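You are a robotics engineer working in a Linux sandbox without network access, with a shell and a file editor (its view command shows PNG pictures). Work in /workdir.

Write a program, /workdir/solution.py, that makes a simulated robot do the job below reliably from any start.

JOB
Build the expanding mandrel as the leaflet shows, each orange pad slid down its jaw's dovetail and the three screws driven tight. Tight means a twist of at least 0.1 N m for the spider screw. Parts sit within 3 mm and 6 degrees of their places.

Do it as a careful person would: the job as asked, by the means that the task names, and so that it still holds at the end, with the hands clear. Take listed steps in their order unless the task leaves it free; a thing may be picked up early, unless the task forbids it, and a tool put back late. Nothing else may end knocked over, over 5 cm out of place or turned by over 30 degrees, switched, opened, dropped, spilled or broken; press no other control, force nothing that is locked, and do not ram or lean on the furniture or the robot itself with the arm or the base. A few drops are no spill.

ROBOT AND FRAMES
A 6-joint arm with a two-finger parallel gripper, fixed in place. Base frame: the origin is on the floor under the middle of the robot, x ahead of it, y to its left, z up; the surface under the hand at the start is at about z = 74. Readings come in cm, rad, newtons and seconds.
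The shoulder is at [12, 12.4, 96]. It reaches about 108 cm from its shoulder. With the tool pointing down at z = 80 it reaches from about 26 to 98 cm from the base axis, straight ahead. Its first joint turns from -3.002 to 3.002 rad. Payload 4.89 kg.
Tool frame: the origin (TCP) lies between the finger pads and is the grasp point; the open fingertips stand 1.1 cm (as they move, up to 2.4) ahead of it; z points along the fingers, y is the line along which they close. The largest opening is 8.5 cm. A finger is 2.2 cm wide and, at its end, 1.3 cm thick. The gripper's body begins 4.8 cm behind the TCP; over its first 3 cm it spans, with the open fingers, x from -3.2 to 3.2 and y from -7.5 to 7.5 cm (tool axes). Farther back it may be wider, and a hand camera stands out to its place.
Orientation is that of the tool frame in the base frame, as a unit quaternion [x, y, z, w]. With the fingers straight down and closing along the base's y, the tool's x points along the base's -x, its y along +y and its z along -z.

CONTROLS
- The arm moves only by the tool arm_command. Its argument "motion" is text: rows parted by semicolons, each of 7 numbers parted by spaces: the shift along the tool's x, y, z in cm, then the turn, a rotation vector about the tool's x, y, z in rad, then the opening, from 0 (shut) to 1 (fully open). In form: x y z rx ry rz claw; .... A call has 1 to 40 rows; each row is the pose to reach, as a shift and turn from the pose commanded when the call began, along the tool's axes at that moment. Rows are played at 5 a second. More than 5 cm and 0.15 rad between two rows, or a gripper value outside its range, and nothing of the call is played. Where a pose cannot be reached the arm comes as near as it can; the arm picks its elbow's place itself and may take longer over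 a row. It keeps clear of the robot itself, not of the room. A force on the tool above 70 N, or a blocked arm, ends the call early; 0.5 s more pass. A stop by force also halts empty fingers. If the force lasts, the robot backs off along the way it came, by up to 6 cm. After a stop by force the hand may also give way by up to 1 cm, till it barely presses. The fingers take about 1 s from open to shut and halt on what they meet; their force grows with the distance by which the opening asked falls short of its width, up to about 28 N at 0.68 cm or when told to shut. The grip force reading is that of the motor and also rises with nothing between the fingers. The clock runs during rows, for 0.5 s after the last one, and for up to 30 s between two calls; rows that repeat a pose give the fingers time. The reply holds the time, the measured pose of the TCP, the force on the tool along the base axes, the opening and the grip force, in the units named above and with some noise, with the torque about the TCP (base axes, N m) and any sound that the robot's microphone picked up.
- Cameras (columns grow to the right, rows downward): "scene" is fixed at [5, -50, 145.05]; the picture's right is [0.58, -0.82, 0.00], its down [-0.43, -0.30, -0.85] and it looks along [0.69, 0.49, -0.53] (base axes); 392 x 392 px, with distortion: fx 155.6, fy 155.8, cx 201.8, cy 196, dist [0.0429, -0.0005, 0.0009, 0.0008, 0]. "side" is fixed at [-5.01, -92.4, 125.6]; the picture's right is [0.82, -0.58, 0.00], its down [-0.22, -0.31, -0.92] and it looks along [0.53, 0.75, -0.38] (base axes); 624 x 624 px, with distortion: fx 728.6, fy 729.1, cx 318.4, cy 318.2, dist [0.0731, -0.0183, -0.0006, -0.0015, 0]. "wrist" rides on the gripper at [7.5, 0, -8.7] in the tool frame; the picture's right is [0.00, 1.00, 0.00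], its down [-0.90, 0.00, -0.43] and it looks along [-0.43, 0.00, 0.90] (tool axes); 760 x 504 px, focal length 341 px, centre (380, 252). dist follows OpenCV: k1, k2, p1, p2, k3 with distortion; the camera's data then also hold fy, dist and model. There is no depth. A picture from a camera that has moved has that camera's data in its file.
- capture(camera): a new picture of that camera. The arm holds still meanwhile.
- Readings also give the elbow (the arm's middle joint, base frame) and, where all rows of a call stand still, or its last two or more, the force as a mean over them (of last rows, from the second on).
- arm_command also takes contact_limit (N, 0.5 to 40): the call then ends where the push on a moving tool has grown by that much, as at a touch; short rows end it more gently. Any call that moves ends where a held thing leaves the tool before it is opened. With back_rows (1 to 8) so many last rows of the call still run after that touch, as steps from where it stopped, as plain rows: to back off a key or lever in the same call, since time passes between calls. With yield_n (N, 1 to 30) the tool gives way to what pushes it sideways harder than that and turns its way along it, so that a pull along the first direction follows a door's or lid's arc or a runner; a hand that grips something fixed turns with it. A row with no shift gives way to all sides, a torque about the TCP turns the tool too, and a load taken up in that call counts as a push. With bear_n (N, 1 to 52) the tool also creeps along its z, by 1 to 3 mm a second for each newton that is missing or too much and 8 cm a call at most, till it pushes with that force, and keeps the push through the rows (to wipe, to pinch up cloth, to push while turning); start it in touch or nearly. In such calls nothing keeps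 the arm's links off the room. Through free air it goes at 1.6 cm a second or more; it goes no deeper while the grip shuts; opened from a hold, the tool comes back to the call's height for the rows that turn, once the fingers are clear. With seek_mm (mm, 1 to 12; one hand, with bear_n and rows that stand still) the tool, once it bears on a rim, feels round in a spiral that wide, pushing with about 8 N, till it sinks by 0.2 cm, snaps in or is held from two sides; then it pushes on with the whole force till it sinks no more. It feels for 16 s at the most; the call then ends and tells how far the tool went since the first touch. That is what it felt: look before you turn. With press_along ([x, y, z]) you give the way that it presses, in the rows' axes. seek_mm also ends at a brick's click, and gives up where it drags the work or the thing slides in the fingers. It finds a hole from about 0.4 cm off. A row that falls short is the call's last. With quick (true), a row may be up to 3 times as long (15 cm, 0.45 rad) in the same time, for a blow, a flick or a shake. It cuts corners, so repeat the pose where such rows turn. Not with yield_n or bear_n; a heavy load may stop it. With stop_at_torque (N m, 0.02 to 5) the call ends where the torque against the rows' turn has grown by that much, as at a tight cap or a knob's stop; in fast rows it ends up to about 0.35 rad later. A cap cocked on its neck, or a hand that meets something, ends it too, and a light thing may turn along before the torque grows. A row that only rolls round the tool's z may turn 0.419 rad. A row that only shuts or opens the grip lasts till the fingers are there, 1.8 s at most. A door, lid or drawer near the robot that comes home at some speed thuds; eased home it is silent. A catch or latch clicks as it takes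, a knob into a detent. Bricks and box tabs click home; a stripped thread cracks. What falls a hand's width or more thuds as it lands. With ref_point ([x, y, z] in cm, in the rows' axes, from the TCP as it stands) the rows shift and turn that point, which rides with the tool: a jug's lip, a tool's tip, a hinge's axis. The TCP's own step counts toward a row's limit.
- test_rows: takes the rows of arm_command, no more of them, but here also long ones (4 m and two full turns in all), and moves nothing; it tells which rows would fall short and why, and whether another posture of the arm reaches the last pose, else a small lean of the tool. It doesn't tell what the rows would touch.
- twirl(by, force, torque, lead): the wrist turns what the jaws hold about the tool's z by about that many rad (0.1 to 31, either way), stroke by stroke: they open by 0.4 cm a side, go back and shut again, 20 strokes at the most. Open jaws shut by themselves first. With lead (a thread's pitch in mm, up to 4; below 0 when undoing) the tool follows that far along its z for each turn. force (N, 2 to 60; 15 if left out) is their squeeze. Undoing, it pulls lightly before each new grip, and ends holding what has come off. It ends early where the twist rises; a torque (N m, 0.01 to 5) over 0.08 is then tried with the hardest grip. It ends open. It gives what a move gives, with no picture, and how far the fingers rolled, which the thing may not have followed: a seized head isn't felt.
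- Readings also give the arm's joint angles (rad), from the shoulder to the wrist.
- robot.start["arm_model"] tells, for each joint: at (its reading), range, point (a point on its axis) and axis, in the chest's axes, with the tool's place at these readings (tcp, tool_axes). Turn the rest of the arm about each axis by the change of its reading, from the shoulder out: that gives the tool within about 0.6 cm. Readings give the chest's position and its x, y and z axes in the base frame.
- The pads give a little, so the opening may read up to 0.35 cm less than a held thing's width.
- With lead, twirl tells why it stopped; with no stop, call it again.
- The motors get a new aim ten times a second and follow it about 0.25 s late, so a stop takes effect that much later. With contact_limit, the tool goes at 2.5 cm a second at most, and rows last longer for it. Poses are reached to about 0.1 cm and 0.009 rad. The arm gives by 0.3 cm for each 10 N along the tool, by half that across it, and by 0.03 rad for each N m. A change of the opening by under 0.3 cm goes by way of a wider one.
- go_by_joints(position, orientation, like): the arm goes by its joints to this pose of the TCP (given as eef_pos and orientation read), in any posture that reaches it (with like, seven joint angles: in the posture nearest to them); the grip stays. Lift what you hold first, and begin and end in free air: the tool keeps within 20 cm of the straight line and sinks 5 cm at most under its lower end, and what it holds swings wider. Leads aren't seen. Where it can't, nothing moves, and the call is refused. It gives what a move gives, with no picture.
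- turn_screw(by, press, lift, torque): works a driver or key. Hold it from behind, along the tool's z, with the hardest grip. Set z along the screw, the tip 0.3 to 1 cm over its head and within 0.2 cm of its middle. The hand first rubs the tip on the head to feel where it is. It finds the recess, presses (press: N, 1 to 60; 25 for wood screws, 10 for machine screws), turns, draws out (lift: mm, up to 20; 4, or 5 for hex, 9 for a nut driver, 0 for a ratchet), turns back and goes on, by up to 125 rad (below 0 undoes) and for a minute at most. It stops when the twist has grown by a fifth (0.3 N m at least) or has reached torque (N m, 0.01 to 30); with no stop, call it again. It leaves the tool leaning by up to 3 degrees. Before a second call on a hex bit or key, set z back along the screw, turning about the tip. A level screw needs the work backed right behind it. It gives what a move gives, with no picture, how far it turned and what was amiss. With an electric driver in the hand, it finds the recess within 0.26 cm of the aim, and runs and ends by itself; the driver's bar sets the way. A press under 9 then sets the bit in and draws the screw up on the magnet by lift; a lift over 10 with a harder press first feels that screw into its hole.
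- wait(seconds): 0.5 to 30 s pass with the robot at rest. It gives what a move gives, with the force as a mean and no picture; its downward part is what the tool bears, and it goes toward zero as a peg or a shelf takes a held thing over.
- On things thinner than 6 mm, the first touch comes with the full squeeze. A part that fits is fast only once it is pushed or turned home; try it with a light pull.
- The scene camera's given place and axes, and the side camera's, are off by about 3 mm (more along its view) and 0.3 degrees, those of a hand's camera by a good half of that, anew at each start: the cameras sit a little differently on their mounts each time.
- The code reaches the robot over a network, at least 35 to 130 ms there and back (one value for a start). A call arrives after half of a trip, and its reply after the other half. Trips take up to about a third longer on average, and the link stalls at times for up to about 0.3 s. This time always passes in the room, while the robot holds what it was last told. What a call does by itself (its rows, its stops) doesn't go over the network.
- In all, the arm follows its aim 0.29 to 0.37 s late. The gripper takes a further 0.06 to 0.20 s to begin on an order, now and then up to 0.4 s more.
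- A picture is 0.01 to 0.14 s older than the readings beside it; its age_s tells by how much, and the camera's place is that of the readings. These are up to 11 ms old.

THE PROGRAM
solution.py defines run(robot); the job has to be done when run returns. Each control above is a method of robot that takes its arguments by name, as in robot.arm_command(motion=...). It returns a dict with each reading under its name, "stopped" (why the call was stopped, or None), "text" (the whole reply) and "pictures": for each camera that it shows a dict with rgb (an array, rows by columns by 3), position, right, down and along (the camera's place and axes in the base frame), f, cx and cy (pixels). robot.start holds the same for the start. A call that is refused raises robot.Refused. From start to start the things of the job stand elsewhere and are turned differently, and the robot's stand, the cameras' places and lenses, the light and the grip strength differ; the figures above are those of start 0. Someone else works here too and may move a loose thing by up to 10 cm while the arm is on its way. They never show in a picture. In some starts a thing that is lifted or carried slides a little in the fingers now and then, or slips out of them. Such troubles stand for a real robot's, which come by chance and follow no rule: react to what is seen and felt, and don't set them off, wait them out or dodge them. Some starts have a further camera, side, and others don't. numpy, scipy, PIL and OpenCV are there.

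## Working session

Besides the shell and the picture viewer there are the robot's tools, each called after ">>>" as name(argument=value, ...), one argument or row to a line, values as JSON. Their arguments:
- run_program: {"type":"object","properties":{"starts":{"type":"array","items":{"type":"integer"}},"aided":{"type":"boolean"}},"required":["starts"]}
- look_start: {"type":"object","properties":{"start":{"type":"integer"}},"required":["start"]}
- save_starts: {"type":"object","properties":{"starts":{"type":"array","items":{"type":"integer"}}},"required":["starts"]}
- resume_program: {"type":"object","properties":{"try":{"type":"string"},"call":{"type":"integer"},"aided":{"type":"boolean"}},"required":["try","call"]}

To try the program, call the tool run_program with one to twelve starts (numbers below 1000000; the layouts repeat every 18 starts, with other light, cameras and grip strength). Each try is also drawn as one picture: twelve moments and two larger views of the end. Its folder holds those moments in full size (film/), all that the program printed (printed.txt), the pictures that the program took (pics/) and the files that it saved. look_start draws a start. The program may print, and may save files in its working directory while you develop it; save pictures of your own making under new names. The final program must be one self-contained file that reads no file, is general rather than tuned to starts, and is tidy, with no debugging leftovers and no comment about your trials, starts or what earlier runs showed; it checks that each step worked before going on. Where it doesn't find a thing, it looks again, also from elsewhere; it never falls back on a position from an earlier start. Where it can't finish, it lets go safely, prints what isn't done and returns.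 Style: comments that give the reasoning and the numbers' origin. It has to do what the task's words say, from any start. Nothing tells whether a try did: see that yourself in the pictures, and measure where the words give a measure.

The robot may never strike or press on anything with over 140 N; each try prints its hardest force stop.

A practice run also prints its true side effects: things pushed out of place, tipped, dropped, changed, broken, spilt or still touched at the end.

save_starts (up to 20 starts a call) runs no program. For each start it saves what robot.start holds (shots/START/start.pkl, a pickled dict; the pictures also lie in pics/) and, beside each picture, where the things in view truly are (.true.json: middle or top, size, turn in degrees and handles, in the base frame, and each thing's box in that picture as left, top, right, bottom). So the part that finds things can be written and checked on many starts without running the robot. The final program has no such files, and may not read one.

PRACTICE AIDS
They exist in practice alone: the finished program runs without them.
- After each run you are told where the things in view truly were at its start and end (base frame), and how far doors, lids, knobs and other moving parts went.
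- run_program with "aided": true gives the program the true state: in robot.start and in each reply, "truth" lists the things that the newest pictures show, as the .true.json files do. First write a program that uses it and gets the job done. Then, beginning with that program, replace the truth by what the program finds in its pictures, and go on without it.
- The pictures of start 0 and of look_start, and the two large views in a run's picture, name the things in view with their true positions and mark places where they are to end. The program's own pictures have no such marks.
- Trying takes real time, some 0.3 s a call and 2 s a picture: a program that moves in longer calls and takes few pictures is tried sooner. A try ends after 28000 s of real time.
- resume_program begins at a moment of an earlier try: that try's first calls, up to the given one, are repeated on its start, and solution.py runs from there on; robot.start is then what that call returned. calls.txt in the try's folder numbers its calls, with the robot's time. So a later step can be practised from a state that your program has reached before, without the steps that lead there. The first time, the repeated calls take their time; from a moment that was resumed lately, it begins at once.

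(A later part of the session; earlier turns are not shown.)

View /workdir/tmp/a.png

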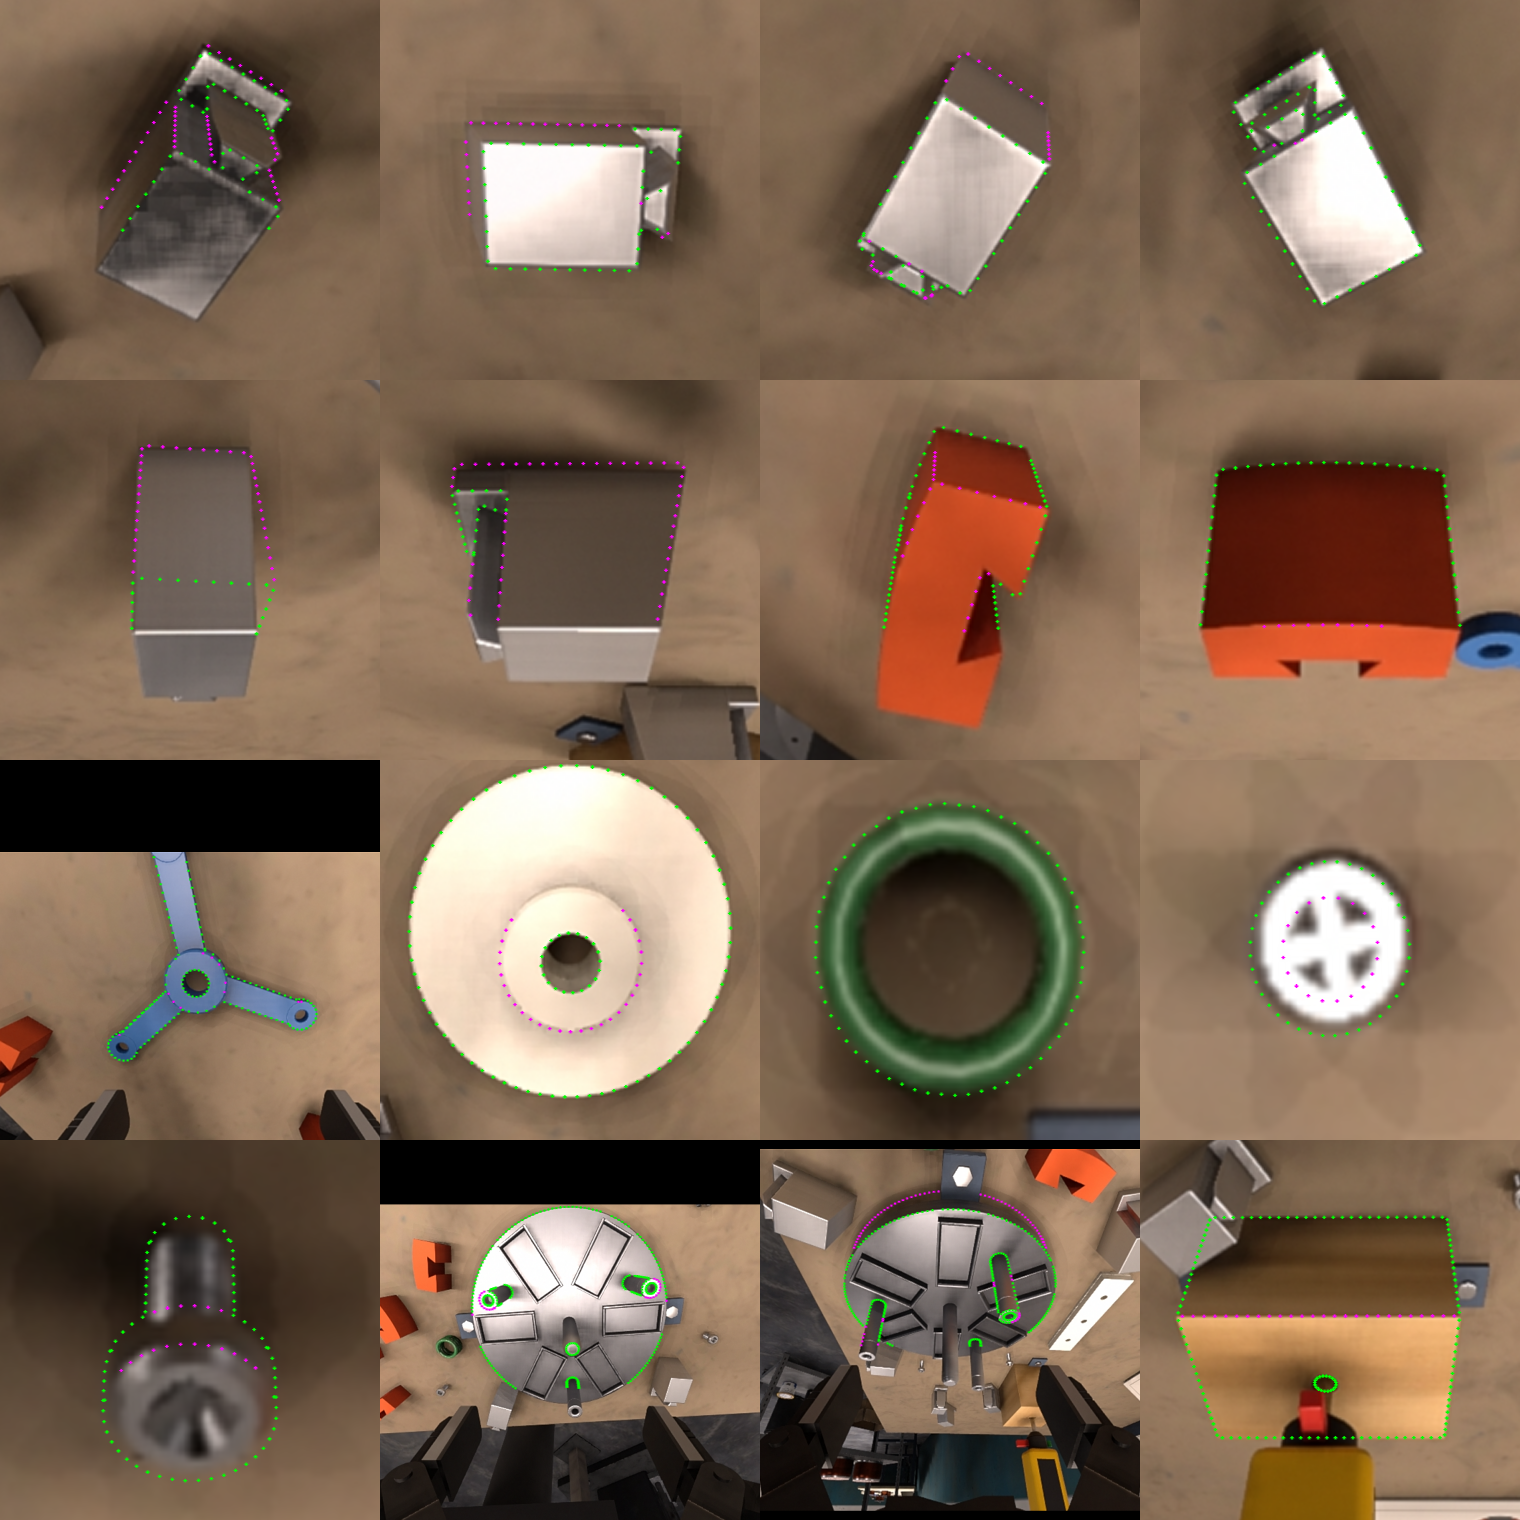

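```bash
cd /workdir; ls; ls src tmp runs | head -120
```

```text
body.py
lib2.py
lib3.py
lib_motion.py
pics
runs
shots
solution.py
src
start0
tmp
xlib.py
runs:
002_start0
003_start0
004_start0
005_start1
005_start10
005_start12
005_start13
005_start14
005_start15
005_start17
005_start2
005_start4
005_start6
005_start7
005_start9
006_start0
007_start0
008_start0
009_start0
010_start0
011_start0
012_start0
012_start18
012_start36
012_start54
013_start54
014_start54
015_start54
016_start54
017_start54
018_start54
019_start54

src:
00_head.py
10_shapes.py
20_vision.py

tmp:
P3.pkl
P4.pkl
Pbase.pkl
Pbase2.pkl
a.png
b.png
c1.py
m1.py
m2.py
m2b.py
m2c.py
m3.py
m4.py
m5.py
m6.py
m7.py
m8.py
meas.py
sc.png
sd.png
t1.py
t2.py
truth.py
u.py
w0.png
w1.png
w2.png
```

```bash
cd /workdir; cat src/00_head.py src/10_shapes.py
```

```text
"""Build the expanding mandrel: spring, six jaws, six pads, cone, spider, three screws.

The wrist camera finds every thing by matching a solid model of it to the picture. The same
solids serve to plan grasps and paths that keep clear of the neighbours. Each part is looked at
again just before it is gripped, is lowered into its place by feel, and is checked in a picture.

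Lengths are in cm, angles in rad, forces in N. A pose is a 4 x 4 matrix in the robot's base frame.
"""
from collections import namedtuple
from itertools import product

import cv2
import numpy as np
from scipy.spatial import ConvexHull
from scipy.spatial.transform import Rotation

TABLE = 74.0  # height of the work surface, as the task gives it
EX, EY, UP = np.eye(3)


class Failure(Exception):
    """A step that can't be finished."""


# ---------------------------------------------------------------------------------------------
# Poses
# ---------------------------------------------------------------------------------------------

def unit(v):
    return v / (np.linalg.norm(v, axis=-1, keepdims=True) + 1e-12)


def wrap(angle):
    return (angle + np.pi) % (2 * np.pi) - np.pi


def turn(vector):
    """The matrix of a rotation vector."""
    return cv2.Rodrigues(np.asarray(vector, float))[0]


def turn_vector(matrix):
    return Rotation.from_matrix(matrix).as_rotvec()


def pose(position=(0, 0, 0), axes=np.eye(3)):
    matrix = np.eye(4)
    matrix[:3, :3], matrix[:3, 3] = axes, position
    return matrix


def level(x, y, z, yaw=0.0):
    """The pose at a point that is turned about the vertical alone."""
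    return pose((x, y, z), turn(yaw * UP))


def shifted(frame, shift):
    return pose(frame[:3, 3] + shift, frame[:3, :3])


def inverse(frame):
    return pose(-frame[:3, :3].T @ frame[:3, 3], frame[:3, :3].T)


def apply(frame, points):
    return np.asarray(points, float) @ frame[:3, :3].T + frame[:3, 3]


def distance(a, b):
    """The level distance between the origins of two poses."""
    return np.linalg.norm(a[:2, 3] - b[:2, 3])


def tool_axes(yaw, pitch=0.0):
    """Fingers down with the camera toward `yaw`; `pitch` swings them away from the camera."""
    return turn(yaw * UP) @ np.diag([1.0, -1.0, -1.0]) @ turn(-pitch * EY)


def tool_yaw(frame):
    return np.arctan2(frame[0, 1], -frame[1, 1])


# ---------------------------------------------------------------------------------------------
# Solid models. The sizes were measured on the parts, by close pictures and by touch.
# ---------------------------------------------------------------------------------------------

def box(x0, x1, y0, y1, z0, z1):
    return np.array(list(product((x0, x1), (y0, y1), (z0, z1))), float)


def prism(outline, z0, z1):
    return np.array([(x, y, z) for x, y in outline for z in (z0, z1)], float)


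def circle(radius, z, x=0.0, y=0.0, sides=20):
    angles = 2 * np.pi * np.arange(sides) / sides
    radius *= 1 + (np.pi / sides) ** 2 / 3  # so that the polygon has that radius on average
    return np.column_stack([x + radius * np.cos(angles), y + radius * np.sin(angles),
                            np.full(sides, z)])


def cylinder(radius, z0, z1, x=0.0, y=0.0, sides=20):
    return np.vstack([circle(radius, z, x, y, sides) for z in (z0, z1)])


def around(points, count, start=0.0):
    """Copies of the points, evenly spaced round the z axis."""
    return [points @ turn((start + 2 * np.pi * k / count) * UP).T for k in range(count)]


def line_samples(a, b, spacing):
    """Rows of point and direction along a line."""
    count = max(1, round(np.linalg.norm(b - a) / spacing))
    share = (np.arange(count)[:, None] + 0.5) / count
    return np.hstack([a + share * (b - a), np.tile(unit(b - a), (count, 1))])


class Shape:
    """A union of convex solids, each given by its corners, with its origin under its middle.

    marks:  closed lines on its faces that show in a picture, such as the rims of holes.
    vague:  solids that take up room but whose edges are no good for measuring.
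    colour: its colour class (see View); if `shiny`, only faces that look up show it.
    spin:   the turn about its z after which it looks the same, 0 for a round thing.
    downs:  for each way in which it can lie, the rough direction that then points down.
    """

    def __init__(self, solids, marks=(), vague=(), colour='grey', shiny=False,
                 spin=2 * np.pi, downs=(-UP,)):
        self.colour, self.shiny, self.spin = colour, shiny, spin
        self.solids = list(solids) + list(vague)
        self.corners = np.vstack(self.solids)
        self.middle = (self.corners.min(0) + self.corners.max(0)) / 2
        self.radius = np.linalg.norm(self.corners - self.middle, axis=1).max()
        spacing = np.clip(self.radius / 12, 0.1, 0.4)
        planes, faces, edges = [], [], []
        for index, corners in enumerate(self.solids):
            hull = ConvexHull(corners)
            first = np.unique(hull.equations.round(4) + 0.0, axis=0, return_index=True)[1]
            planes.append(hull.equations[first])
            faces.append(self._face_numbers(index, planes[-1]))
            if index < len(solids):
                edges += self._edge_samples(hull, spacing)
        self.planes, self.faces = np.vstack(planes), np.concatenate(faces)
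        self.faces = np.unique(self.faces, return_inverse=True)[1]
        self.starts = np.cumsum([0] + [len(p) for p in planes])
        self.owner = np.repeat(np.arange(len(planes)), np.diff(self.starts))
        plain = sum(len(e) for e in edges)
        edges += [line_samples(a, b, spacing) for m in marks for a, b in zip(m, np.roll(m, 1, 0))]
        self.edges = np.vstack(edges)
        self.is_mark = np.arange(len(self.edges)) >= plain
        self.rests = [self._rest(unit(np.array(down, float))) for down in downs]

    @staticmethod
    def _face_numbers(index, planes):
        """One number for planes that coincide, and one for all facets of a rounded wall."""
        alike = (planes[:, :3] @ planes[:, :3].T > np.cos(0.35)).sum(1) > 1
        return [-1 - index if rounded else abs(hash(tuple(plane.round(3))))
                for plane, rounded in zip(planes, alike)]

    @staticmethod
    def _edge_samples(hull, spacing):
        samples = []
        for i, neighbours in enumerate(hull.neighbors):
            for k, j in enumerate(neighbours):
                if i < j and hull.equations[i, :3] @ hull.equations[j, :3] < 1 - 1e-6:
                    a, b = hull.points[np.delete(hull.simplices[i], k)]
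                    samples.append(line_samples(a, b, spacing))
        return samples

    def _rest(self, down):
        """The pose in which it lies on z = 0 with the nearest flat of its hull down."""
        flats = ConvexHull(self.corners).equations
        flat = flats[np.argmax(flats[:, :3] @ down)]
        axis = np.cross(flat[:3], -UP)
        axis = unit(axis) if np.linalg.norm(axis) > 1e-6 else EY
        axes = turn(axis * np.arccos(np.clip(-flat[2], -1, 1)))
        middle = axes @ self.middle if flat[2] > -0.99 else np.zeros(3)
        return pose((-middle[0], -middle[1], -flat[3]), axes)

    def cast(self, origin, rays):
        """For rays from one point: how many ray lengths to the surface, and which plane it is."""
        rate = (self.planes[:, :3] @ rays.T).astype(np.float32)
        rate[abs(rate) < 1e-9] = 1e-9
        reach = -(self.planes[:, :3] @ origin + self.planes[:, 3]).astype(np.float32)[:, None] / rate
        entry, leave = np.where(rate < 0, reach, -np.inf), np.where(rate > 0, reach, np.inf)
        depth, plane = np.full(len(rays), np.inf), np.full(len(rays), -1)
        for a, b in zip(self.starts, self.starts[1:]):
            near = entry[a:b].max(0)
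            hit = (near < leave[a:b].min(0)) & (near < depth) & (near > 0)
            depth[hit], plane[hit] = near[hit], a + entry[a:b, hit].argmax(0)
        return depth, plane

    def clearance(self, points):
        """A lower bound on each point's distance from the shape; negative inside it."""
        heights = self.planes[:, :3] @ points.T + self.planes[:, 3:]
        return np.maximum.reduceat(heights, self.starts[:-1]).min(0)


# Heights over the table and radii of the mandrel's base. Its x axis points at a post.
PLATE, RIM, POST, SPINDLE = 2.6, 3.27, 8.48, 10.7
POST_RADIUS = 7.0
JAW_RADIUS = 6.43  # a jaw's middle has play from 6.29 to 6.57 in its pocket
JAW_HEIGHT, LEDGE = 4.2, 0.8
BIT_TO_TOP = 22.1  # the driver, from the tip of its bit to its top


def _pad_solids():
    arc = [(np.sqrt(100 - y * y) - 9, y) for y in np.linspace(-2.1, 2.1, 7)]
    back = prism(arc + [(-0.3, 2.1), (-0.3, -2.1)], 0, 3.4)
    lip = prism([(-1, 0.51), (-1, 2.1), (-0.3, 2.1), (-0.3, 0.91)], 0, 3.4)
    return [back, lip, lip * (1, -1, 1)]


def _jaw_solids():
    body = np.array([(x, y, z) for x, z in ((-2.6, 0), (-1.64, 4.2), (1.36, 4.2), (1.36, 0))
                     for y in (-1.2, 1.2)])
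    rail = np.array([(x, s * y, z) for s in (-1, 1) for x, y, z in (
        (1.36, 0.35, LEDGE), (2.05, 0.75, LEDGE), (1.36, 0.35, 3.5), (2.05, 0.75, 3.5),
        (1.36, 0.15, 4.1), (1.85, 0.45, 4.1))])
    return [body, box(1.36, 2.6, -1.2, 1.2, 0, LEDGE), rail]


SHAPES = {
    'base': Shape(
        [cylinder(9.97, 0, PLATE, sides=60)] + around(cylinder(0.67, PLATE, POST, POST_RADIUS), 3),
        marks=around(circle(0.38, POST, POST_RADIUS), 3) + [circle(0.46, SPINDLE)],
        vague=[cylinder(0.68, PLATE, SPINDLE, sides=10)]
        + around(box(3.4, 9.75, -1.55, 1.55, PLATE, RIM), 6, np.pi / 6)  # the pockets' rims
        + around(box(9, 13.7, -1.4, 1.4, 0, 0.55), 2, np.pi / 2),  # the lugs that bolt it down
        shiny=True),
    'strip': Shape([box(-6.5, 6.5, -1.5, 1.5, 0, 1)], spin=np.pi),
    'holder': Shape([box(-5.25, 5.25, -3.5, 3.5, 0, 6.9)], marks=[circle(0.45, 6.9)],
                    colour='wood', spin=np.pi),
    'lugs': Shape([box(-7.9, 7.9, -1.3, 1.3, 0, 0.55)]),
    'driver': Shape(
        [prism([(s * x, t * y) for x, y in ((2.2, 1.7), (1.9, 2.05)) for s in (-1, 1)
                for t in (-1, 1)], 12.0, BIT_TO_TOP - 0.15)],
        vague=[box(-3.2, 3.2, -1.3, 1.3, 9.6, 12.0), cylinder(0.35, 0, 9.6, sides=6)],
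        colour='yellow', spin=np.pi),
    'spring': Shape([cylinder(1.22, 0, 1.8)], colour='green', spin=0, downs=(-UP, EX)),
    'jaw': Shape(_jaw_solids(), shiny=True, downs=(-UP, EY, -EY, -EX, (1, 0, 0.2), UP)),
    'pad': Shape(_pad_solids(), colour='orange', downs=(-UP, -EX, EX, EY)),
    'cone': Shape([np.vstack([circle(4.05, 0, sides=36), circle(4.5, 2.24, sides=36)]),
                   cylinder(1.8, 2.24, 4.0)], marks=[circle(0.75, 4.0)], shiny=True, spin=0),
    'spider': Shape(
        [cylinder(1.7, 0, 1.8)] + around(box(1, 6.6, -0.77, 0.77, 0, 0.6), 3)
        + around(cylinder(0.95, 0, 0.6, POST_RADIUS), 3),
        marks=[circle(0.76, 1.8)], colour='blue', spin=2 * np.pi / 3),
    'screw': Shape([cylinder(0.55, 1.4, 1.8), cylinder(0.3, 0, 1.4)], spin=0,
                   downs=(-UP, (1, 0, -0.2), UP)),
}


class Thing:
    """A shape at a pose. `rest` tells how it lies (0: upright), `sight` how well it was seen."""

    def __init__(self, kind, frame, rest=0, shape=None):
        self.kind, self.pose, self.rest = kind, frame, rest
        self.shape = shape or SHAPES[kind]
        self.sight = 0.0

    @property
    def middle(self):
        return apply(self.pose, self.shape.middle)

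    def at(self, frame):
        return Thing(self.kind, frame, self.rest, self.shape)

    def cast(self, origin, rays):
        return self.shape.cast(apply(inverse(self.pose), origin), rays @ self.pose[:3, :3])

    def shows_colour(self, plane):
        """Which of these planes (-1: none) are sure to show the colour of the shape."""
        rise = self.shape.planes[:, :3] @ self.pose[2, :3]
        return (plane >= 0) & ((rise[plane] > 0.9) | (not self.shape.shiny))
```

```bash
cd /workdir; cat src/20_vision.py; cat tmp/t1.py tmp/t2.py tmp/u.py
```

```text
# ---------------------------------------------------------------------------------------------
# Pictures, and models matched to them
# ---------------------------------------------------------------------------------------------

FREE_ROWS = 278  # the fingers reach up to about row 283 of the wrist picture
ON_TABLE = np.eye(6)[:, [0, 1, 5]]  # of shift and turn, what is open to a thing that lies flat


class View:
    """A wrist picture with its camera, and its pixels sorted into colour classes."""

    def __init__(self, picture, mount_error=np.zeros(6)):
        axes = np.column_stack([picture['right'], picture['down'], picture['along']])
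        self.given = pose(picture['position'], Rotation.from_matrix(axes).as_matrix())
        self.f, self.centre = picture['f'], np.array([picture['cx'], picture['cy']])
        self.rgb = cv2.GaussianBlur(picture['rgb'].astype(np.float32), (0, 0), 0.5)
        self.rows, self.columns = FREE_ROWS, self.rgb.shape[1]
        self.correct(mount_error)
        self.classes = self._sort_colours()

    def correct(self, mount_error):
        """Allow for the shift and turn by which the camera sits off its given place."""
        self.pose = self.given @ pose(mount_error[:3], turn(mount_error[3:]))
        self.position, self.axes = self.pose[:3, 3], self.pose[:3, :3]

    def _sort_colours(self):
        """Log colour ratios, taken against the table's own, don't change with light or cast."""
        logs = np.log(cv2.GaussianBlur(self.rgb, (0, 0), 0.6) + 4)
        warm = logs[..., 0] - logs[..., 2]
        green = logs[..., 1] - (logs[..., 0] + logs[..., 2]) / 2
        tan = (warm > 0.17) & (warm < 0.7) & (abs(green) < 0.1) & (logs[..., 1] > 3.7)
        counts = np.convolve(np.histogram(warm[tan], 53, (0.17, 0.7))[0], np.ones(7), 'same')
        tan &= abs(warm - 0.175 - 0.01 * counts.argmax()) < 0.1

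        def against_table(values):
            """The values less those of the table nearby; lamps tint it unevenly."""
            typical = np.median(values[tan]) if tan.any() else 0.0
            small = [cv2.GaussianBlur(cv2.resize(a.astype(np.float32), None, fx=1 / 8, fy=1 / 8,
                                                 interpolation=cv2.INTER_AREA), (0, 0), 5)
                     for a in ((values - typical) * tan, tan)]
            return values - typical - cv2.resize(small[0] / (small[1] + 0.02), values.shape[::-1])

        self.warm, green = against_table(warm), against_table(green)
        self.light = against_table(logs[..., 1])
        warm, lit = self.warm, logs.max(2) > 3.3
        return {
            'table': (abs(warm) < 0.1) & (abs(green) < 0.05) & (abs(self.light) < 0.6),
            'grey': (warm < -0.11) & (warm > -0.75) & (abs(green) < 0.13),
            'blue': (warm < -0.75) & (green < 0.15) & (self.light > -0.7),
            'green': (green > 0.2) & (warm < 0.1) & lit,
            'orange': (warm > 0.45) & (green < -0.12) & lit,
            'wood': (warm > 0.15) & (warm < 0.9) & (green > -0.06) & (green < 0.16),
            'yellow': (warm > 0.7) & (green > 0.16) & lit,
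        }

    def project(self, points):
        local = (points - self.position) @ self.axes
        return self.centre + self.f * local[..., :2] / np.maximum(local[..., 2:], 0.5)

    def rays(self, pixels):
        flat = (np.asarray(pixels, float) - self.centre) / self.f
        return np.concatenate([flat, np.ones_like(flat[..., :1])], -1) @ self.axes.T

    def on_plane(self, pixels, z):
        rays = self.rays(pixels)
        return self.position + rays * (z - self.position[2]) / np.minimum(rays[..., 2:], -0.05)

    def inside(self, pixels, margin=0):
        return ((pixels > margin) & (pixels < np.array([self.columns, self.rows]) - margin)).all(-1)

    def scale(self, point):
        """Pixels to the cm at that point."""
        return self.f / max((point - self.position) @ self.axes[:, 2], 1.0)

    @staticmethod
    def sample(image, pixels, method=cv2.INTER_LINEAR):
        grid = (pixels - 0.5).astype(np.float32).reshape(len(pixels), -1, 2)
        values = cv2.remap(np.asarray(image, np.float32), grid, None, method)
        return values.reshape(pixels.shape[:-1] + image.shape[2:])

    def cover(self, things, margin=0.0):
        """The pixels that the things cover, with a margin in cm."""
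        mask = np.zeros(self.rgb.shape[:2], np.uint8)
        for thing in things:
            width = max(1, round(2 * margin * self.scale(thing.middle)))
            for corners in thing.shape.solids:
                pixels = np.clip(self.project(apply(thing.pose, corners)) - 0.5, -8000, 8000)
                outline = cv2.convexHull(np.round(pixels).astype(np.int32))
                cv2.fillConvexPoly(mask, outline, 1)
                cv2.polylines(mask, [outline], True, 1, min(width, 60))
        return mask > 0


def seen_edges(view, thing, others=()):
    """Points and directions on those edges of the thing that this view shows plainly."""
    shape = thing.shape
    points, along = apply(thing.pose, shape.edges[:, :3]), shape.edges[:, 3:] @ thing.pose[:3, :3].T
    keep = view.inside(view.project(points), 3)
    for blocker in (thing, *others):
        keep[keep] = blocker.cast(view.position, points[keep] - view.position)[0] > 0.996
    points, along, is_mark = points[keep], along[keep], shape.is_mark[keep]
    pixels = view.project(points)
    tangent = view.project(points + 0.01 * along) - pixels
    normal = unit(tangent[:, ::-1] * (-1, 1))
    # An edge is plain if it bounds the coloured area, or parts two faces that are both 3 px wide.
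    probes = pixels + np.array([-3, -0.4, 0.4, 3])[:, None, None] * normal
    plane = thing.cast(view.position, view.rays(probes.reshape(-1, 2)))[1].reshape(4, -1)
    face, coloured = np.where(plane < 0, -1, shape.faces[plane]), thing.shows_colour(plane)
    wide = (face[0] == face[1]) & (face[2] == face[3]) & (face[1] != face[2])
    bounds = (coloured[0] == coloured[1]) & (coloured[2] == coloured[3]) & (coloured[1] != coloured[2])
    keep = (wide | bounds | is_mark) & (np.linalg.norm(tangent, axis=1) > 0.003 * view.scale(thing.middle))
    return points[keep], normal[keep], (bounds | is_mark)[keep]


def match_edges(view, points, normal, reach):
    """How many px along its normal the picture's edge lies from each point, and how strong."""
    offsets = np.arange(-reach - 0.5, reach + 0.51, 0.25)
    side = normal[:, ::-1] * (-1, 1)
    pixels = (view.project(points)[:, None, None] + offsets[:, None, None] * normal[:, None, None]
              + np.array([-1, 0, 1])[:, None] * side[:, None, None])
    profile = view.sample(view.rgb, pixels, cv2.INTER_CUBIC).mean(2)
    slope, offsets = np.linalg.norm(profile[:, 4:] - profile[:, :-4], axis=2), offsets[2:-2]
    before, here, after = slope[:, :-2], slope[:, 1:-1], slope[:, 2:]
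    peaks = here * (here >= before) * (here > after) * np.exp(-(offsets[1:-1] / reach) ** 2)
    best = np.arange(len(points)), peaks.argmax(1)
    before, here, after = before[best], here[best], after[best]
    between = np.clip((before - after) / np.minimum(2 * (before + after - 2 * here), -1e-6), -1, 1)
    # Grain makes steps of up to 4 grey levels a pixel; from 20 on an edge counts in full.
    strength = np.clip((here - 4) / 16, 0, 1) * (peaks[best] > 0)
    return offsets[1:-1][best[1]] + 0.25 * between, strength


def edge_equations(view, thing, reach, others):
    """Misses in px, their weights, and their rates with a motion of the thing or the camera."""
    points, normal, sure = seen_edges(view, thing, others)
    if not len(points):
        return np.zeros(0), np.zeros(0), np.zeros((0, 6)), np.zeros((0, 6)), np.zeros(0)
    miss, strength = match_edges(view, points, normal, reach)
    local = (points - view.position) @ view.axes
    rate = np.column_stack([normal, -(normal * local[:, :2]).sum(1) / local[:, 2]])
    rate *= view.f / local[:, 2:]
    world = rate @ view.axes.T
    worth = np.where(sure, 1.0, 0.35)
    return (miss, strength * worth, np.hstack([world, np.cross(points - thing.middle, world)]),
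            -np.hstack([rate, np.cross(local, rate)]), worth)


def robust_solve(rates, miss, weight, reach, stiffness, offset=0.0):
    """Least squares that discount outliers; `stiffness` holds `offset` + result near zero."""
    step = np.zeros(rates.shape[1])
    for k in range(8):
        spread = max(0.35, reach / (1 + k))
        trust = weight / (1 + ((miss - rates @ step) / spread) ** 2)
        step = np.linalg.solve(rates.T @ (rates * trust[:, None]) + np.diag(stiffness),
                               rates.T @ (trust * miss) - stiffness * offset)
    return step


def moved(thing, motion):
    """The thing's pose after a shift and a turn about its middle."""
    return pose(thing.middle + motion[:3], turn(motion[3:])) @ shifted(thing.pose, -thing.middle)


def fit(view, thing, reach, others=(), freedom=ON_TABLE):
    """Move the thing, by about `reach` cm at most, onto the edges that the picture shows.

    Returns the share of its edges that are then borne out.
    """
    wide = max(2.0, reach * view.scale(thing.middle))
    for px in (wide, max(2.0, wide * 0.6), max(1.5, wide * 0.3), 1.5):
        miss, weight, rates, _, worth = edge_equations(view, thing, px, others)
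        if len(miss) < 8:
            return 0.0
        step = robust_solve(rates @ freedom, miss, weight, px, np.full(freedom.shape[1], 20.0))
        thing.pose = moved(thing, freedom @ step)
    return (weight * (abs(miss - rates @ freedom @ step) < 1)).sum() / worth.sum()


def calibrate(views, base, others):
    """The camera's mounting error, with the base's pose, from views of it from several sides."""
    error = np.zeros(6)
    # The mount is good to about 2 mm and 0.2 degrees; an edge to about 1 px.
    stiffness = np.r_[np.ones(3), np.full(3, 1 / 0.2 ** 2), np.full(3, 1 / 0.0035 ** 2)]
    for px in (7, 5, 3, 2, 1.5, 1.5):
        miss, weight, rates, camera, _ = map(np.concatenate, zip(
            *[edge_equations(view, base, px, others) for view in views]))
        step = robust_solve(np.hstack([rates @ ON_TABLE, camera]), miss, weight, px, stiffness,
                            np.r_[np.zeros(3), error])
        base.pose, error = moved(base, ON_TABLE @ step[:3]), error + step[3:]
        for view in views:
            view.correct(error)
    return error


def plane_grid(middle, half, count):
    """A square of points on the level through `middle`; rows run along y, columns along x."""
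    steps = np.linspace(-half, half, count)
    return middle + steps[None, :, None] * EX + steps[:, None, None] * EY


def footprint(view, thing, grid):
    """Where on the grid the thing appears at all, and where it is sure to show its colour."""
    plane = thing.cast(view.position, grid.reshape(-1, 3) - view.position)[1].reshape(grid.shape[:2])
    return plane >= 0, thing.shows_colour(plane), plane


def agreement(view, thing, evidence):
    """Shares of the thing's coloured area: what bears it out, what speaks against it, and
    how much of that colour lies in a band round it. `evidence` is +1, -1 or 0 for unknown."""
    grid = plane_grid(thing.middle, thing.shape.radius * 1.3 + 0.3, 44)
    whole, sure, _ = footprint(view, thing, grid)
    seen = view.sample(evidence, view.project(grid), cv2.INTER_NEAREST)
    inner, outer = (cv2.dilate(whole.astype(np.uint8), np.ones((n, n))) > 0 for n in (3, 7))
    area = max(sure.sum(), 1)
    return (seen[sure] > 0).sum() / area, (seen[sure] < 0).sum() / area, \
        (seen[outer & ~inner] > 0).sum() / max((outer & ~inner).sum(), 1)


def unevenness(view, thing, grid, known):
    """How much the picture's colour varies within each face of the thing, and round it."""
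    plane = footprint(view, thing, grid)[2]
    face = np.where(plane < 0, 0, thing.shape.faces[plane] + 1)[known]
    pixels = view.project(grid)
    total = 0.0
    for image, weight in ((view.light, 1.0), (view.warm, 3.0)):
        values = view.sample(image, pixels)[known]
        means = np.bincount(face, values) / np.maximum(np.bincount(face), 1)
        total += weight * abs(values - means[face]).mean()
    return total


def search(view, kind, near, span, evidence, others=()):
    """The pose on the table, within `span` of a point, in which that kind best explains the view.

    Every way of lying and every turn is slid over the colour evidence; the best few are fitted
    to the edges, and the one whose faces then part the picture most cleanly is returned.
    """
    shape = SHAPES[kind]
    cell, size = shape.radius / 13, 16
    spread = int(np.ceil(span / cell))
    candidates = []
    for rest, lying in enumerate(shape.rests):
        height = TABLE + apply(lying, shape.middle)[2]
        middle = np.array([*near[:2], height])
        grid = plane_grid(middle, size * cell, 2 * size + 1)
        area = view.project(plane_grid(middle, (size + spread) * cell, 2 * (size + spread) + 1))
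        seen = view.sample(evidence, area)
        period = shape.spin if abs(lying[2, 2]) > 0.99 else 2 * np.pi
        for yaw in np.arange(0, max(period, 0.1), np.pi / 18):
            thing = Thing(kind, level(0, 0, TABLE, yaw) @ lying, rest)
            thing.pose = shifted(thing.pose, middle - thing.middle)
            whole, sure, _ = footprint(view, thing, grid)
            band = (cv2.dilate(whole.astype(np.uint8), np.ones((5, 5))) > 0) & ~whole
            gain = np.float32(sure + 0.6 * (whole & ~sure) - 0.5 * band)
            score = (cv2.matchTemplate(np.maximum(seen, 0), gain, cv2.TM_CCORR)
                     + cv2.matchTemplate(np.minimum(seen, 0), np.float32(sure), cv2.TM_CCORR))
            _, best, _, (i, j) = cv2.minMaxLoc(score)
            thing.pose = shifted(thing.pose, np.array([i - spread, j - spread, 0]) * cell)
            candidates.append((best, thing))
    candidates.sort(key=lambda c: -c[0])
    top, distinct = candidates[0][0], []
    for score, thing in candidates:
        if score > 0.7 * top and len(distinct) < 10 and not any(
                t.rest == thing.rest and np.trace(t.pose[:3, :3].T @ thing.pose[:3, :3]) > 2.7
                for t in distinct):
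            distinct.append(thing)
    if not distinct:
        return None, 0.0
    grid = plane_grid(distinct[0].middle, shape.radius * 1.2, 64)
    known = view.sample(abs(evidence), view.project(grid), cv2.INTER_NEAREST) > 0
    if known.sum() < 200:
        return None, 0.0
    support = np.array([fit(view, thing, 2 * cell, others) for thing in distinct])
    uneven = np.array([unevenness(view, thing, grid, known) for thing in distinct])
    # Parts are laid out upright, so another way of lying has to do clearly better.
    merit = support - 2 * np.log(uneven) - [0.15 * (thing.rest > 0) for thing in distinct]
    return distinct[merit.argmax()], support[merit.argmax()]


import sys,time,glob; sys.path.insert(0,'/workdir/tmp')
from u import L,sheet,pic
import pickle
src=''.join(open(f).read() for f in sorted(glob.glob('/workdir/src/[0-5]*.py'))); t0=time.time(); exec(compile(src,'sol','exec'))
np.set_printoptions(suppress=True,precision=3,linewidth=200)
H0=np.array([-.048,.157,.33,.0035,-.001,.0015])
def draw(v,things,X=None,half=None,size=400,others=()):
    if X is None: s=1; o=np.zeros(2); im=np.ascontiguousarray(v.rgb.clip(0,255).astype('u1'))
    else:
        u=v.project(np.array(X,float)); half*=v.scale(np.array(X,float)); s=size/(2*half); o=u-half
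        im=cv2.warpAffine(v.rgb,np.array([[s,0,(.5-o[0])*s-.5],[0,s,(.5-o[1])*s-.5]]),(size,size),flags=cv2.INTER_CUBIC).clip(0,255).astype('u1')
    for t in things:
        P,n,sure=seen_edges(v,t,others)
        for q,k in zip((v.project(P)-o)*s-.5,sure): cv2.circle(im,(int(q[0]*16),int(q[1]*16)),18 if s>1 else 9,(0,255,0) if k else (255,0,255),-1,cv2.LINE_AA,4)
    return im
def yawof(t): return np.degrees(np.arctan2(t.pose[1,0],t.pose[0,0]))
exec(open('t1.py').read()); print('load',time.time()-t0,{k:(len(s.planes),len(s.edges)) for k,s in SHAPES.items()})
ims=[]
for kind,names,c in [('jaw',['jaw0','jaw1','jaw3','jaw5','jawo0','jawo1'],(50.9,-51.8)),('pad',['pad0','pado0'],(39.7,26.3)),('spider',['spider0'],(53,25)),('cone',['cone0'],(68.8,1.8)),('spring',['spring0'],(46.7,-1.3)),('screw',['screw0','screwo'],(41.1,1.1)),('base',['base0','baseo0'],(48,-15)),('holder',['drivero0'],(63,-36))]:
    for n in names:
        v=View(pic('004',n),H0); ev=np.where(v.classes[SHAPES[kind].colour],1,-1).astype('f4'); ev[FREE_ROWS:]=0
        t0=time.time(); t,s=search(v,kind,np.array([*c,74])+[.7,-.5,0],2,ev)
        if t is None: print(n,None); continue
        print(n,t.rest,t.pose[:3,3],'%.1f %.2f'%(yawof(t),s),np.array(agreement(v,t,ev)),'%.2fs'%(time.time()-t0)); ims.append(draw(v,[t],t.middle,t.shape.radius*1.2,380))
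sheet(ims,4)
import pickle,numpy as np,cv2
from PIL import Image
def load(run,n):
    import glob
    d=glob.glob(f'/workdir/runs/{run}_*')[0]
    return pickle.load(open(f'{d}/{n}.pkl','rb'))
def pic(run,n): return load(run,n)['pictures']['wrist']
def proj(p,X):
    d=np.asarray(X,float)-p['position']; z=d@p['along']
    return np.stack([p['cx']+p['f']*(d@p['right'])/z,p['cy']+p['f']*(d@p['down'])/z],-1)
def crop(p,X,half,size):
    u,v=proj(p,X); s=size/(2*half)
    M=np.array([[s,0,-(u-half)*s],[0,s,-(v-half)*s]])
    return cv2.warpAffine(p['rgb'],M,(size,size),flags=cv2.INTER_CUBIC)
def sheet(ims,cols,out='/workdir/tmp/a.png'):
    h=max(i.shape[0] for i in ims); w=max(i.shape[1] for i in ims)
    rows=(len(ims)+cols-1)//cols
    S=np.zeros((rows*h,cols*w,3),np.uint8)
    for k,i in enumerate(ims): S[k//cols*h:k//cols*h+i.shape[0],k%cols*w:k%cols*w+i.shape[1]]=i
    Image.fromarray(S).save(out)
def rect(p,c,half,size,z,yaw=0):
    s=2*half/size
    g=(np.arange(size)+.5)*s-half
    ax=np.array([np.cos(yaw),np.sin(yaw),0]); ay=np.array([-np.sin(yaw),np.cos(yaw),0])
    X=np.array([c[0],c[1],z])+g[None,:,None]*ax-g[:,None,None]*ay
    uv=(proj(p,X)-0.5).astype(np.float32)
    return cv2.remap(p['rgb'],uv[...,0],uv[...,1],cv2.INTER_CUBIC)
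def grid(im,half,step=1):
    im=im.copy(); n=im.shape[0]
    for v in np.arange(-np.floor(half/step)*step,half,step):
        k=int(round((v+half)/(2*half)*n-0.5))
        if 0<=k<n:
            im[k,::4]=(0,255,0); im[::4,k]=(0,255,0)
    return im
def L(d,n): return pickle.load(open(f'/workdir/runs/{d}/{n}.pkl','rb'))
```

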